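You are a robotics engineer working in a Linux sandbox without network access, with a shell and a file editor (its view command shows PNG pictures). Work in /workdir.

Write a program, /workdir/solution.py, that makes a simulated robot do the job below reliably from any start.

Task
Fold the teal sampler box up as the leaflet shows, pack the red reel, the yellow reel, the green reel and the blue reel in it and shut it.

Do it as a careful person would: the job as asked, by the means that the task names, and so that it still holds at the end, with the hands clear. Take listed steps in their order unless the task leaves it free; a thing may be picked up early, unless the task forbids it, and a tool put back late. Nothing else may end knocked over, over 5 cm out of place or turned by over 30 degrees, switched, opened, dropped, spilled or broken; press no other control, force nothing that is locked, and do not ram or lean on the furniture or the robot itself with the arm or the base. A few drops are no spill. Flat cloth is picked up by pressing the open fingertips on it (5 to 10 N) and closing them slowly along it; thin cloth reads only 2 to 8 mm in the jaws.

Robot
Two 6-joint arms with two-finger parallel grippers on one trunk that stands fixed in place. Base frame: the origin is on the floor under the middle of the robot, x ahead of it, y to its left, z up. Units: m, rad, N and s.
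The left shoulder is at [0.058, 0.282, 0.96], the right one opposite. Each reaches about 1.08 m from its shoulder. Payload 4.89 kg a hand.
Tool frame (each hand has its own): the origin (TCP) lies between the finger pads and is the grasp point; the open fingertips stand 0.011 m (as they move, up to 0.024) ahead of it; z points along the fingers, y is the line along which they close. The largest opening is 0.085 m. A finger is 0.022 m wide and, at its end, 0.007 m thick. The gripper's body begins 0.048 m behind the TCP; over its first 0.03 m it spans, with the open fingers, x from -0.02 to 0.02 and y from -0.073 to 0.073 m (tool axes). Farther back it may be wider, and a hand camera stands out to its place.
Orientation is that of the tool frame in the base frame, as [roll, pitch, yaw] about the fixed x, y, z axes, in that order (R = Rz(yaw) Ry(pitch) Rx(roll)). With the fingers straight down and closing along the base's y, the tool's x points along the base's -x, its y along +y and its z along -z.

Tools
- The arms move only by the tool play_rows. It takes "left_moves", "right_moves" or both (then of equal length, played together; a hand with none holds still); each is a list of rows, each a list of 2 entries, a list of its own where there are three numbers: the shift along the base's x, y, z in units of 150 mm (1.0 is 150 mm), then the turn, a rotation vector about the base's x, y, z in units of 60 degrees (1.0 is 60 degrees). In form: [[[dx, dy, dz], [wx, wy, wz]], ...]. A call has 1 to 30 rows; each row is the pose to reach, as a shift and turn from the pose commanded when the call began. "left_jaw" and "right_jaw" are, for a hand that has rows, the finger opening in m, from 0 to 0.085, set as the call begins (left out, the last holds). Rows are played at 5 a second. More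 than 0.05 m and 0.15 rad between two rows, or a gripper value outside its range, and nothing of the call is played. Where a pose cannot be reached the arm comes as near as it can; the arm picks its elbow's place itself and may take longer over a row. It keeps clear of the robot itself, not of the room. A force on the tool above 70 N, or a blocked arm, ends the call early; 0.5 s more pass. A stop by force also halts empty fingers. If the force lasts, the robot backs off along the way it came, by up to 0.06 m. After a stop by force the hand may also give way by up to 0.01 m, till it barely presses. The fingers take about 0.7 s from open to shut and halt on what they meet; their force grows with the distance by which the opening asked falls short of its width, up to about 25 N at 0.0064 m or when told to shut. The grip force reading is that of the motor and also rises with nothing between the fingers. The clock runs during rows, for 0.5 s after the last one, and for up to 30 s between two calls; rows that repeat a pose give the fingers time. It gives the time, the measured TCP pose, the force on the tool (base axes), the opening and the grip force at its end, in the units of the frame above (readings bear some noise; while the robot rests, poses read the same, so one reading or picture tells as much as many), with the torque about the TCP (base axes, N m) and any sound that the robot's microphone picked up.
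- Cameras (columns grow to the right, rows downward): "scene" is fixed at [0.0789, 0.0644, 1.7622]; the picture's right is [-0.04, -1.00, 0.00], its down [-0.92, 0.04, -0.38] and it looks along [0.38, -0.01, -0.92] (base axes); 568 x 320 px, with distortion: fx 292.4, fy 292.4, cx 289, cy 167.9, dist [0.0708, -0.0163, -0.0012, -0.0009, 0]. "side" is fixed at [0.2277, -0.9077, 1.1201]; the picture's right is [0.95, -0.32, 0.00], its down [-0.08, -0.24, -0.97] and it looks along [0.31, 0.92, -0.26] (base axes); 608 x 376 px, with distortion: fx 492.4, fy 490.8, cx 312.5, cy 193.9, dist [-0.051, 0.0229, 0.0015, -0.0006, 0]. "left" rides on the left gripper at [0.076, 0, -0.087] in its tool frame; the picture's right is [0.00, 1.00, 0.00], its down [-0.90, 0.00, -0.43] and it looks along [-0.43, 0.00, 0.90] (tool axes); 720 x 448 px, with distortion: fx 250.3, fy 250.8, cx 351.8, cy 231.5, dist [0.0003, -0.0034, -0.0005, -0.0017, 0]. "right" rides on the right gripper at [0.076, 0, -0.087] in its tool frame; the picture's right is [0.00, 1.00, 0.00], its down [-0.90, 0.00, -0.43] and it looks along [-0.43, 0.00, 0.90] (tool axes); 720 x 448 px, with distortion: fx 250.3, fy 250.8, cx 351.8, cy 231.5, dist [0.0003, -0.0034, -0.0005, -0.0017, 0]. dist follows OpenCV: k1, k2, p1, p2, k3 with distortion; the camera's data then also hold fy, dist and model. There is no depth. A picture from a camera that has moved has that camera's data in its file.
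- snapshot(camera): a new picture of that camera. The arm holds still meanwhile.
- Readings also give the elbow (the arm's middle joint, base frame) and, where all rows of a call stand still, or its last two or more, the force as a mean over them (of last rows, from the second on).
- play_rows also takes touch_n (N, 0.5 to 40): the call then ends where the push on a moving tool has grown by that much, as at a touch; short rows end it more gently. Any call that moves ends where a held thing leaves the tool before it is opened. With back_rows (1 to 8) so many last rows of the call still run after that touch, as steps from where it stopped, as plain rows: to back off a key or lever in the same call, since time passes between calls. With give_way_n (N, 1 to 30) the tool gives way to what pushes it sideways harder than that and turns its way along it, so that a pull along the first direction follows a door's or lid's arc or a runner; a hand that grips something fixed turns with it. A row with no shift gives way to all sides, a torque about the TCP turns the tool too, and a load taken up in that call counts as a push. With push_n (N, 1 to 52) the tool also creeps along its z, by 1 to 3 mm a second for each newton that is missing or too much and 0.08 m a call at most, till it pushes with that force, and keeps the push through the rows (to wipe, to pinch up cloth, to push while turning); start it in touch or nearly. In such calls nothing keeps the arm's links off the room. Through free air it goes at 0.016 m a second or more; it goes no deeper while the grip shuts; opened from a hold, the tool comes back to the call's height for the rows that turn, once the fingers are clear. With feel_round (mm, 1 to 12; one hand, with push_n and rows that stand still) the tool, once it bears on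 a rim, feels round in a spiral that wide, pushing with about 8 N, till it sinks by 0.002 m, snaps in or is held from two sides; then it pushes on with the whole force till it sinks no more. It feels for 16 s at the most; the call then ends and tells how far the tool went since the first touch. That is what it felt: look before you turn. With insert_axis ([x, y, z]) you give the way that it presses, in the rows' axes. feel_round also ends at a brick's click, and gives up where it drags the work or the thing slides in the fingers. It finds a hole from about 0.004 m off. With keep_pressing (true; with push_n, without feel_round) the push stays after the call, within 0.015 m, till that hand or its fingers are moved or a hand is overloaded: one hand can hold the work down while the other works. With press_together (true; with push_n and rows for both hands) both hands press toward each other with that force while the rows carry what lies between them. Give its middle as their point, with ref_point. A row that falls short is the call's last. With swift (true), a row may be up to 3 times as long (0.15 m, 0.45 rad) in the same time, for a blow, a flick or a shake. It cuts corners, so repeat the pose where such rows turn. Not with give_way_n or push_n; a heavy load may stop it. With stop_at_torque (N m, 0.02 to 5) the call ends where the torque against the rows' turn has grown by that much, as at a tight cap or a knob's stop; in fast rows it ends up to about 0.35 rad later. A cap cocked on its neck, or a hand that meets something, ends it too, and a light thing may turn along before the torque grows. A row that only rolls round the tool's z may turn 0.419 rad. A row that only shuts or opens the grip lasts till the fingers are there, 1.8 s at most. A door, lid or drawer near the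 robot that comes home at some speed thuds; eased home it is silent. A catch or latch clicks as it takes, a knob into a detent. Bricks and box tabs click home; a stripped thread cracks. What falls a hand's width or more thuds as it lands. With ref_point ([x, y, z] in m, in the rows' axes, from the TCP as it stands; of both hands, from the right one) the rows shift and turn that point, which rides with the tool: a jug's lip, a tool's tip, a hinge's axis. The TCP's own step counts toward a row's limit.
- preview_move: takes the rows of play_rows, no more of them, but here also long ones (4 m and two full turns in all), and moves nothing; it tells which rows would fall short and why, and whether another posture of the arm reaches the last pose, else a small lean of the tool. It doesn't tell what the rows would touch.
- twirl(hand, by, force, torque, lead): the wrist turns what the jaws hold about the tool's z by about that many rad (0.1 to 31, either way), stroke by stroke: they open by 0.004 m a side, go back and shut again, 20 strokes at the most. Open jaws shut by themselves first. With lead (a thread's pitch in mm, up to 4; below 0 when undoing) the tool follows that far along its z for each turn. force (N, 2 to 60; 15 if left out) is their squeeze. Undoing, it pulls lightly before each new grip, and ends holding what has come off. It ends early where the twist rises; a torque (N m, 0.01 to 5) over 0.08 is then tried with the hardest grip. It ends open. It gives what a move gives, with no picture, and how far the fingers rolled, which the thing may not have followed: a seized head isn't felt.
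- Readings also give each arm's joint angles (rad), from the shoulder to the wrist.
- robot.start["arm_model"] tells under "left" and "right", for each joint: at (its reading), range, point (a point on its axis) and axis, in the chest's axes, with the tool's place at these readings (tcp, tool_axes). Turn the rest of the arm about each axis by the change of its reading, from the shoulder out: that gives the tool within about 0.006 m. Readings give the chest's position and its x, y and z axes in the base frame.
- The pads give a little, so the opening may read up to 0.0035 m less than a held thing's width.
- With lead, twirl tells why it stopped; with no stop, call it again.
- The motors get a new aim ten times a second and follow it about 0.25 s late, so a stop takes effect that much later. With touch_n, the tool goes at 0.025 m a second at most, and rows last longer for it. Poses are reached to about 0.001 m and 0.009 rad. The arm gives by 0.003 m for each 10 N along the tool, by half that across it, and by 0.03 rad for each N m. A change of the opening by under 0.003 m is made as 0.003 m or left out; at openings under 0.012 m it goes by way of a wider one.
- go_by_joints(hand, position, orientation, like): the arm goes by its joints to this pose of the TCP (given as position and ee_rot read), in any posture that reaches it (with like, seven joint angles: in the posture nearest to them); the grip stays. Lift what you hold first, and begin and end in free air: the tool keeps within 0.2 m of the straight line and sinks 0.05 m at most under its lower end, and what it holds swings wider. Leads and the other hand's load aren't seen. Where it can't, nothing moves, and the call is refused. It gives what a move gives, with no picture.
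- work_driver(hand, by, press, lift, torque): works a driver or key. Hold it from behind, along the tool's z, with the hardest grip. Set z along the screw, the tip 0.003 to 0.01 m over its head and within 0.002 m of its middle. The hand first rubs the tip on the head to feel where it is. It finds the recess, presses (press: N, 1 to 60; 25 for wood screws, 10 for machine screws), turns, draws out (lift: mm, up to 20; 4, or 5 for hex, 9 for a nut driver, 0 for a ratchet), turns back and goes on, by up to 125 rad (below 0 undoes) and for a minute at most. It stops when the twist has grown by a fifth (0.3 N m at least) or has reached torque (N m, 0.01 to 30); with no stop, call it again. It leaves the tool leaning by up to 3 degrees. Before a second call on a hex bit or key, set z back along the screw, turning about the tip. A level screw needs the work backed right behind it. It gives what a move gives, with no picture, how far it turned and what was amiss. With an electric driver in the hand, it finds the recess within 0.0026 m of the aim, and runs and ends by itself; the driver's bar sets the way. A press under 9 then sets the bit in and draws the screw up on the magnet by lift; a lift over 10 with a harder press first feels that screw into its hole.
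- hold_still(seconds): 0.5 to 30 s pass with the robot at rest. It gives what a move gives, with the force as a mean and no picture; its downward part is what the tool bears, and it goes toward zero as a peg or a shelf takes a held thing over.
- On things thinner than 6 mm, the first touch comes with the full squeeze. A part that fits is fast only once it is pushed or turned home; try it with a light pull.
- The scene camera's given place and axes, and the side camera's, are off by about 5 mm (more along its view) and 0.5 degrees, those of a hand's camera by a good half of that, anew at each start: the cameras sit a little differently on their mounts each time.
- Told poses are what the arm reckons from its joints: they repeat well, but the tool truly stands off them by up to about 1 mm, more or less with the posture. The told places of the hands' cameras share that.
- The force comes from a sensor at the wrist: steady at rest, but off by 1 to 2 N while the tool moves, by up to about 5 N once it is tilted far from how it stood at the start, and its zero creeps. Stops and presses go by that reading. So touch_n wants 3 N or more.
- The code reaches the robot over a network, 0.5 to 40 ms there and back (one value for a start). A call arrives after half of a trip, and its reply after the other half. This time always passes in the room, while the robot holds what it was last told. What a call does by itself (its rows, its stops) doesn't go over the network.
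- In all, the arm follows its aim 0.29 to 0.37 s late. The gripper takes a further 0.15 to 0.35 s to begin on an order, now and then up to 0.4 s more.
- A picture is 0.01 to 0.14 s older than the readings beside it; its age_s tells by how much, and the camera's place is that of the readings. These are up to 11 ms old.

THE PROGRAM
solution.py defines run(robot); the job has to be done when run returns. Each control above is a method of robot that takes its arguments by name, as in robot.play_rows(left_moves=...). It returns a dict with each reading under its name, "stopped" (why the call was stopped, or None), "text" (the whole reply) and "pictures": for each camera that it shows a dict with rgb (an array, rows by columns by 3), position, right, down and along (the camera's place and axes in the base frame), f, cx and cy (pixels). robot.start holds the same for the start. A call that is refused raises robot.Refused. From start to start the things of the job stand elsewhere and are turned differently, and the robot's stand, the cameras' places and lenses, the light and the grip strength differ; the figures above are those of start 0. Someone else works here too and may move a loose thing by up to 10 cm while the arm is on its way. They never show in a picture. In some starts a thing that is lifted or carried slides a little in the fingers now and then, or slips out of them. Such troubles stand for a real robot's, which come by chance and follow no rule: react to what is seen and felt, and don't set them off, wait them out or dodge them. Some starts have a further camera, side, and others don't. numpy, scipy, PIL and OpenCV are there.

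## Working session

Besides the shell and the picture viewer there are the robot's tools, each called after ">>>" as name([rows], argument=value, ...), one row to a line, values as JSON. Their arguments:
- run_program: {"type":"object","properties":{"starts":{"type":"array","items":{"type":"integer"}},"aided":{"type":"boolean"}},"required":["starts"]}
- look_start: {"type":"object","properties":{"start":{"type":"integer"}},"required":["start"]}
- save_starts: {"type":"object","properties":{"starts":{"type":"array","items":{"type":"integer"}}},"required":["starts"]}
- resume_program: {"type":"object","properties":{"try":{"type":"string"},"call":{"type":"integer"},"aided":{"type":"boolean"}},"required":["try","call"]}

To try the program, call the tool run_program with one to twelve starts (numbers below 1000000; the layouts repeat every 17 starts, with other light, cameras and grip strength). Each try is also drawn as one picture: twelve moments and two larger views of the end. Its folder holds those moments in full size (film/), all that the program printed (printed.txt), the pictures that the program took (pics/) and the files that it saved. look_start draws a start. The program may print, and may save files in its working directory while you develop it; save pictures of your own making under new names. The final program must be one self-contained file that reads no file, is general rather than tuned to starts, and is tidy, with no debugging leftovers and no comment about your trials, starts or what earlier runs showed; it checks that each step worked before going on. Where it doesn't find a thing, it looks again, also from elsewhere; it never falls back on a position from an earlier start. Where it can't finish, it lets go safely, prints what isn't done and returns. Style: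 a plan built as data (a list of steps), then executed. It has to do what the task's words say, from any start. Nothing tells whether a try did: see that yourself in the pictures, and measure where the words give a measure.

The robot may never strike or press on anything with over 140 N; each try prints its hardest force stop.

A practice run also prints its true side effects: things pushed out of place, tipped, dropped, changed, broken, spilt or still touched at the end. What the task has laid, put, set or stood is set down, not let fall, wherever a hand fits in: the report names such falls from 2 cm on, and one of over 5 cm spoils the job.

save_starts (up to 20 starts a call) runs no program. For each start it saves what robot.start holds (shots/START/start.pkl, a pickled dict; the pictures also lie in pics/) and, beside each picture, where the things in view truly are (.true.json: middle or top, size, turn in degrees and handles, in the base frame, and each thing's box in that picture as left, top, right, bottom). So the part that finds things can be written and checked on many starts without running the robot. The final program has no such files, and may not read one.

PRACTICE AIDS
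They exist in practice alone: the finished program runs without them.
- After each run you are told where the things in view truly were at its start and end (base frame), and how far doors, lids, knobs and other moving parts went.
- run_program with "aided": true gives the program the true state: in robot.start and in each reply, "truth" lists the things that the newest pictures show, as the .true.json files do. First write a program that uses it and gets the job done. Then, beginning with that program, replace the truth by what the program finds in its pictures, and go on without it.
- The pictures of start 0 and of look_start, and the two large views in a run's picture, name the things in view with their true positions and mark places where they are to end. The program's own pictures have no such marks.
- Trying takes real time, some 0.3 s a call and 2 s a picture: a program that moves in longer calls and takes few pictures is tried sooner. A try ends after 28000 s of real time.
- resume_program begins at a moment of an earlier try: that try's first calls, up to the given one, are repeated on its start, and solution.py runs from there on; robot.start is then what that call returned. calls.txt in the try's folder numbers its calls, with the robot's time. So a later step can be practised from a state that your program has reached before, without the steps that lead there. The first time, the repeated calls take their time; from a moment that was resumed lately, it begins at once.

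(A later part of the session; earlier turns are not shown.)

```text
truly, at the start (base frame, m): teal sampler box middle [0.567, -0.058, 0.746], turned -103.0 degrees; red reel middle [0.443, 0.15, 0.761], turned 85.0 degrees; teal sampler box inside top [0.569, -0.059, 0.748], turned -103.0 degrees; yellow reel middle [0.531, 0.153, 0.761], turned -93.0 degrees; green reel middle [0.602, 0.155, 0.761], turned -94.0 degrees; blue reel middle [0.683, 0.106, 0.761], turned -100.0 degrees; teal sampler box right side middle [0.544, -0.16, 0.746], turned to 0.0 degrees (shut 90.0, open 0.0); teal sampler box right front ear middle [0.45, -0.138, 0.746], turned to -0.0 degrees (shut 90.0, open 0.0); teal sampler box right back ear middle [0.635, -0.181, 0.746], turned to 0.0 degrees (shut 90.0, open 0.0); teal sampler box front wall middle [0.475, -0.037, 0.746], turned to -0.0 degrees (shut 90.0, open 0.0); teal sampler box back wall middle [0.659, -0.08, 0.746], turned to -0.0 degrees (shut 90.0, open 0.0); teal sampler box wall top middle [0.45, -0.031, 0.746], turned to -0.0 degrees (shut 90.0, open 0.0); teal sampler box inner wall middle [0.425, -0.026, 0.746], turned to 0.0 degrees (shut 90.0, open 0.0); end board middle [0.665, 0.21, 0.765], turned 0.0 degrees; corner post middle [0.72, 0.285, 0.768], turned -90.0 degrees; teal sampler box right lid wing middle [0.727, -0.192, 0.746], turned to 0.0 degrees (shut 90.0, open 0.0)
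truly, at the end (base frame, m): teal sampler box middle [0.543, -0.063, 0.746], turned -101.0 degrees; red reel middle [0.517, -0.091, 0.764], turned -144.0 degrees; teal sampler box inside top [0.545, -0.064, 0.748], turned -101.0 degrees; yellow reel middle [0.57, -0.102, 0.764], turned -59.0 degrees; green reel middle [0.528, -0.026, 0.764], turned -84.0 degrees; blue reel middle [0.583, -0.036, 0.764], turned -89.0 degrees; teal sampler box left lid wing middle [0.562, 0.011, 0.774], turned to 93.5 degrees (shut 90.0, open 0.0); teal sampler box left side middle [0.558, 0.017, 0.769], turned to 89.1 degrees (shut 90.0, open 0.0); teal sampler box right back ear middle [0.6, -0.131, 0.769], turned to 89.4 degrees (shut 90.0, open 0.0); teal sampler box right lid wing middle [0.534, -0.139, 0.774], turned to 94.2 degrees (shut 90.0, open 0.0); teal sampler box right side middle [0.528, -0.144, 0.769], turned to 89.1 degrees (shut 90.0, open 0.0); teal sampler box left back ear middle [0.621, -0.021, 0.769], turned to 89.4 degrees (shut 90.0, open 0.0); teal sampler box lid middle [0.55, -0.065, 0.791], turned to 92.8 degrees (shut 90.0, open 0.0); teal sampler box back wall middle [0.615, -0.077, 0.769], turned to 87.2 degrees (shut 90.0, open 0.0); teal sampler box left front ear middle [0.486, 0.002, 0.769], turned to 89.6 degrees (shut 90.0, open 0.0); teal sampler box wall top middle [0.476, -0.051, 0.792], turned to 86.3 degrees (shut 90.0, open 0.0)
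truly, parts that move: teal sampler box right side turns from 90 (shut) to 0 (open) degrees: 0 at the start, 0 to 154 on the way, 89.1 at the end; teal sampler box right front ear turns from 90 (shut) to 0 (open) degrees: -0 at the start, -56.8 to 160.5 on the way, 89.6 at the end; teal sampler box right back ear turns from 90 (shut) to 0 (open) degrees: 0 at the start, -56.7 to 170 on the way, 89.4 at the end; teal sampler box front wall turns from 90 (shut) to 0 (open) degrees: -0 at the start, -0.2 to 90.7 on the way, 89.3 at the end; teal sampler box back wall turns from 90 (shut) to 0 (open) degrees: -0 at the start, -0.7 to 90.6 on the way, 87.2 at the end; teal sampler box wall top turns from 90 (shut) to 0 (open) degrees: -0 at the start, -0 to 88.1 on the way, 86.3 at the end; teal sampler box inner wall turns from 90 (shut) to 0 (open) degrees: 0 at the start, 0 to 129 on the way, 92.8 at the end; teal sampler box right lid wing turns from 90 (shut) to 0 (open) degrees: 0 at the start, 0 to 170.5 on the way, 94.2 at the end
fold the left ears in: the side rests at 83 degrees, its ears at 91 and 91
pack the red reel: the reel has been moved
The box is folded, packed and shut.

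start 1057: the program ran to its end; ended at 466 s after 229 calls; force stops 0; side effects: none; picture: runs/058_start1057/film.png
truly, at the start (base frame, m): teal sampler box middle [0.421, 0.0, 0.746], turned -90.0 degrees; red reel middle [0.26, 0.142, 0.761], turned -161.0 degrees; teal sampler box inside top [0.423, 0.0, 0.748], turned -90.0 degrees; yellow reel middle [0.359, 0.176, 0.761], turned -84.0 degrees; green reel middle [0.469, 0.205, 0.761], turned -97.0 degrees; blue reel middle [0.551, 0.201, 0.761], turned -110.0 degrees; corner post middle [0.57, 0.485, 0.768], turned -90.0 degrees; corner post middle [0.57, 0.435, 0.768], turned -90.0 degrees; corner post middle [0.57, 0.385, 0.768], turned -90.0 degrees; side rail middle [0.62, 0.41, 0.753], turned -90.0 degrees; side rail middle [0.668, 0.41, 0.753], turned -90.0 degrees; show tray leaflet middle [0.804, 0.525, 0.884], turned -90.0 degrees; corner post middle [0.57, 0.335, 0.768], turned -90.0 degrees; teal sampler box lid middle [0.604, -0.002, 0.746], turned to 0.0 degrees (shut 90.0, open 0.0); teal sampler box back wall middle [0.515, -0.001, 0.746], turned to -0.0 degrees (shut 90.0, open 0.0); teal sampler box right lid wing middle [0.606, -0.096, 0.746], turned to 0.0 degrees (shut 90.0, open 0.0)
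truly, at the end (base frame, m): teal sampler box middle [0.373, 0.0, 0.746], turned -90.0 degrees; red reel middle [0.347, -0.034, 0.764], turned -116.0 degrees; teal sampler box inside top [0.374, 0.0, 0.748], turned -90.0 degrees; yellow reel middle [0.404, -0.033, 0.764], turned -40.0 degrees; green reel middle [0.347, 0.032, 0.764], turned -52.0 degrees; blue reel middle [0.404, 0.033, 0.764], turned -66.0 degrees; teal sampler box left lid wing middle [0.377, 0.075, 0.775], turned to 95.2 degrees (shut 90.0, open 0.0); teal sampler box right lid wing middle [0.377, -0.076, 0.775], turned to 94.8 degrees (shut 90.0, open 0.0); teal sampler box left side middle [0.372, 0.081, 0.769], turned to 89.3 degrees (shut 90.0, open 0.0); teal sampler box left back ear middle [0.441, 0.056, 0.769], turned to 89.3 degrees (shut 90.0, open 0.0); teal sampler box right side middle [0.373, -0.082, 0.769], turned to 89.3 degrees (shut 90.0, open 0.0); teal sampler box right back ear middle [0.441, -0.057, 0.769], turned to 89.3 degrees (shut 90.0, open 0.0); teal sampler box lid middle [0.38, 0.0, 0.791], turned to 92.8 degrees (shut 90.0, open 0.0); teal sampler box back wall middle [0.445, 0.0, 0.769], turned to 87.2 degrees (shut 90.0, open 0.0); teal sampler box left front ear middle [0.304, 0.053, 0.769], turned to 89.6 degrees (shut 90.0, open 0.0); teal sampler box right front ear middle [0.304, -0.054, 0.769], turned to 89.6 degrees (shut 90.0, open 0.0)
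truly, parts that move: teal sampler box lid turns from 90 (shut) to 0 (open) degrees: 0 at the start, -3.3 to 92.8 on the way, 92.8 at the end; teal sampler box back wall turns from 90 (shut) to 0 (open) degrees: -0 at the start, -0.5 to 90.6 on the way, 87.2 at the end; teal sampler box right lid wing turns from 90 (shut) to 0 (open) degrees: 0 at the start, 0 to 171.8 on the way, 94.8 at the end; teal sampler box left back ear turns from 90 (shut) to 0 (open) degrees: 0 at the start, -54 to 167.8 on the way, 89.3 at the end; teal sampler box right back ear turns from 90 (shut) to 0 (open) degrees: 0 at the start, -55.8 to 166.4 on the way, 89.3 at the end; teal sampler box left side turns from 90 (shut) to 0 (open) degrees: 0 at the start, 0 to 153.2 on the way, 89.3 at the end; teal sampler box right side turns from 90 (shut) to 0 (open) degrees: 0 at the start, 0 to 153.7 on the way, 89.3 at the end; teal sampler box left lid wing turns from 90 (shut) to 0 (open) degrees: 0 at the start, 0 to 171 on the way, 95.2 at the end
The box is folded, packed and shut.

start 1058: the program ran to its end; ended at 437 s after 219 calls; force stops 0; side effects: none; picture: runs/058_start1058/film.png
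truly, at the start (base frame, m): teal sampler box middle [0.381, -0.181, 0.746], turned -101.0 degrees; red reel middle [0.276, 0.024, 0.761], turned 145.0 degrees; teal sampler box inside top [0.383, -0.181, 0.748], turned -101.0 degrees; yellow reel middle [0.361, 0.027, 0.761], turned -65.0 degrees; green reel middle [0.44, 0.063, 0.761], turned -92.0 degrees; blue reel middle [0.533, 0.055, 0.761], turned -37.0 degrees; show tray leaflet middle [0.804, 0.375, 0.884], turned -90.0 degrees; teal sampler box right lid wing middle [0.545, -0.309, 0.746], turned to 0.0 degrees (shut 90.0, open 0.0); corner post middle [0.57, 0.235, 0.768], turned -90.0 degrees; side rail middle [0.668, 0.26, 0.753], turned -90.0 degrees; side rail middle [0.62, 0.26, 0.753], turned -90.0 degrees; corner post middle [0.57, 0.285, 0.768], turned -90.0 degrees; corner post middle [0.57, 0.185, 0.768], turned -90.0 degrees; corner post middle [0.57, 0.335, 0.768], turned -90.0 degrees; teal sampler box right back ear middle [0.453, -0.301, 0.746], turned to 0.0 degrees (shut 90.0, open 0.0); teal sampler box lid flap middle [0.644, -0.233, 0.746], turned to 0.0 degrees (shut 90.0, open 0.0)
truly, at the end (base frame, m): teal sampler box middle [0.405, -0.169, 0.746], turned -101.0 degrees; red reel middle [0.376, -0.197, 0.764], turned 179.0 degrees; teal sampler box inside top [0.407, -0.17, 0.748], turned -101.0 degrees; yellow reel middle [0.431, -0.208, 0.764], turned -31.0 degrees; green reel middle [0.389, -0.132, 0.764], turned -81.0 degrees; blue reel middle [0.443, -0.143, 0.764], turned 21.0 degrees; teal sampler box left lid wing middle [0.424, -0.095, 0.775], turned to 93.1 degrees (shut 90.0, open 0.0); teal sampler box right back ear middle [0.462, -0.237, 0.769], turned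 to 89.4 degrees (shut 90.0, open 0.0); teal sampler box left side middle [0.42, -0.089, 0.769], turned to 89.6 degrees (shut 90.0, open 0.0); teal sampler box right lid wing middle [0.395, -0.244, 0.775], turned to 94.3 degrees (shut 90.0, open 0.0); teal sampler box right side middle [0.39, -0.25, 0.769], turned to 89.6 degrees (shut 90.0, open 0.0); teal sampler box left back ear middle [0.483, -0.127, 0.769], turned to 89.4 degrees (shut 90.0, open 0.0); teal sampler box lid middle [0.412, -0.171, 0.792], turned to 92.7 degrees (shut 90.0, open 0.0); teal sampler box back wall middle [0.477, -0.183, 0.769], turned to 87.2 degrees (shut 90.0, open 0.0); teal sampler box left front ear middle [0.348, -0.104, 0.769], turned to 89.6 degrees (shut 90.0, open 0.0); teal sampler box wall top middle [0.338, -0.157, 0.791], turned to 91.8 degrees (shut 90.0, open 0.0)
truly, parts that move: teal sampler box right lid wing turns from 90 (shut) to 0 (open) degrees: 0 at the start, -0.1 to 171.6 on the way, 94.3 at the end; teal sampler box right back ear turns from 90 (shut) to 0 (open) degrees: 0 at the start, -55.1 to 167.6 on the way, 89.4 at the end; teal sampler box lid flap turns from 90 (shut) to 0 (open) degrees: 0 at the start, 0 to 124.3 on the way, 86.7 at the end; teal sampler box left back ear turns from 90 (shut) to 0 (open) degrees: 0 at the start, -48.4 to 166.7 on the way, 89.4 at the end; teal sampler box left side turns from 90 (shut) to 0 (open) degrees: 0 at the start, 0 to 151.7 on the way, 89.6 at the end; teal sampler box right side turns from 90 (shut) to 0 (open) degrees: -0 at the start, -0 to 153.5 on the way, 89.6 at the end; teal sampler box back wall turns from 90 (shut) to 0 (open) degrees: -0 at the start, -0.9 to 90.6 on the way, 87.2 at the end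; teal sampler box lid turns from 90 (shut) to 0 (open) degrees: -0 at the start, -3 to 92.7 on the way, 92.7 at the end
The box is folded, packed and shut.
```

```bash
cd /workdir; cmp solution.py runs/058_start1058/solution.py && echo same; python3 - <<'E'
import glob,cv2,numpy as np,os
t=[]
def tile(q,s,crop=np.s_[0:300,260:680]):
    im=cv2.resize(cv2.imread(q)[crop],(224,160),interpolation=cv2.INTER_AREA); cv2.putText(im,s,(3,14),0,0.5,(0,0,255),2); return im
for s in range(1047,1059):
    p=sorted(glob.glob(f'runs/058_start{s}/pics/*_right.png'))
    t+=[tile(q,str(s)) for q in p[-2:]]
p=sorted(glob.glob('runs/058_start1051/pics/*_left.png'))[-16:-4]
t+=[tile(q,'1051 '+os.path.basename(q)[:3],np.s_[90:390,140:560]) for q in p]
cv2.imwrite('w/ends_058.png',np.vstack([np.hstack(t[i:i+6]) for i in range(0,36,6)]))
E
```

```text
same
```

View /workdir/w/ends_058.png

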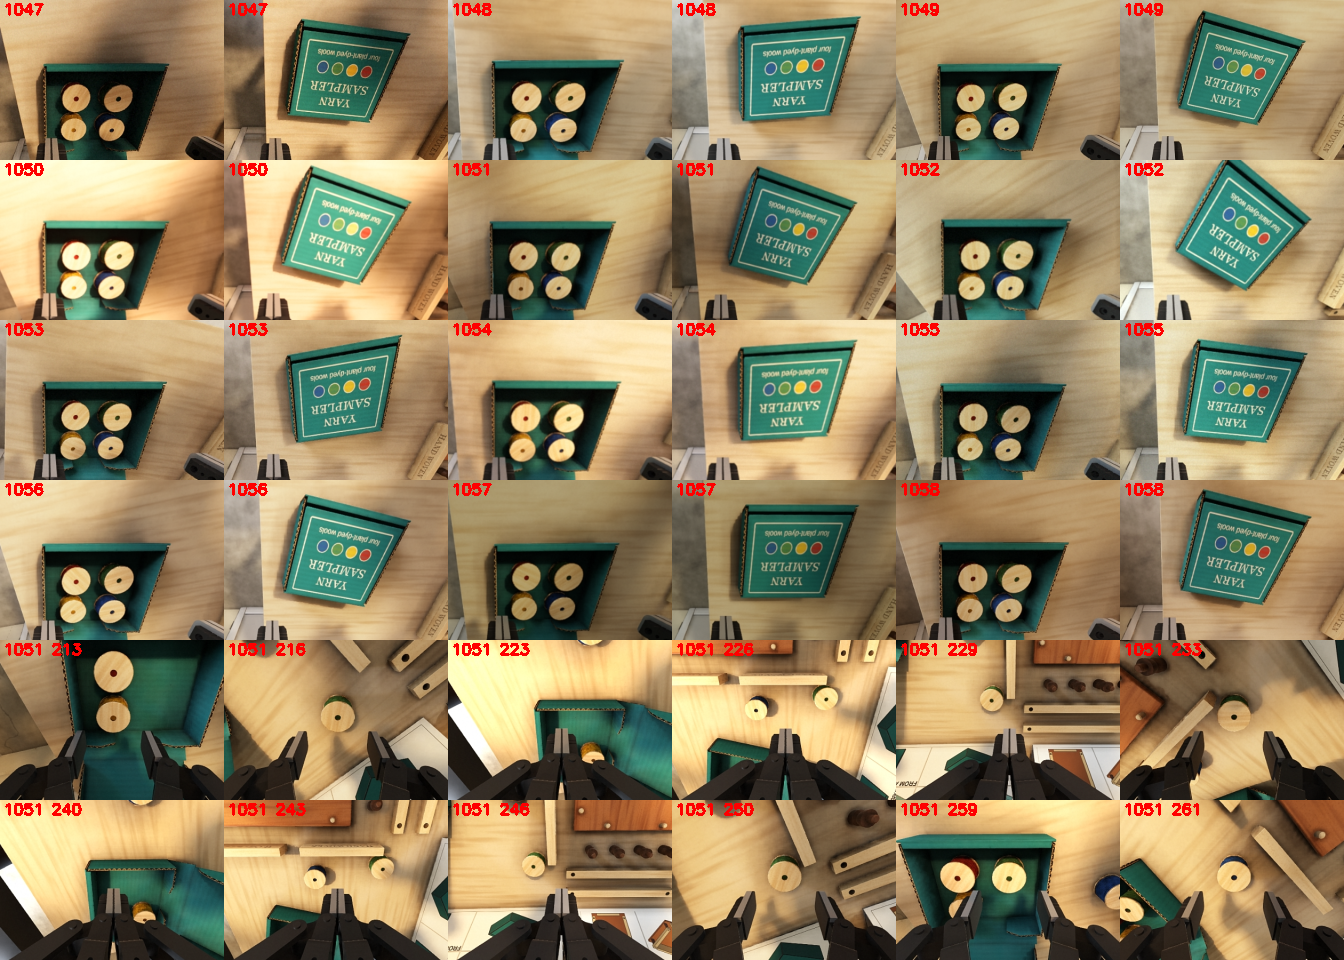

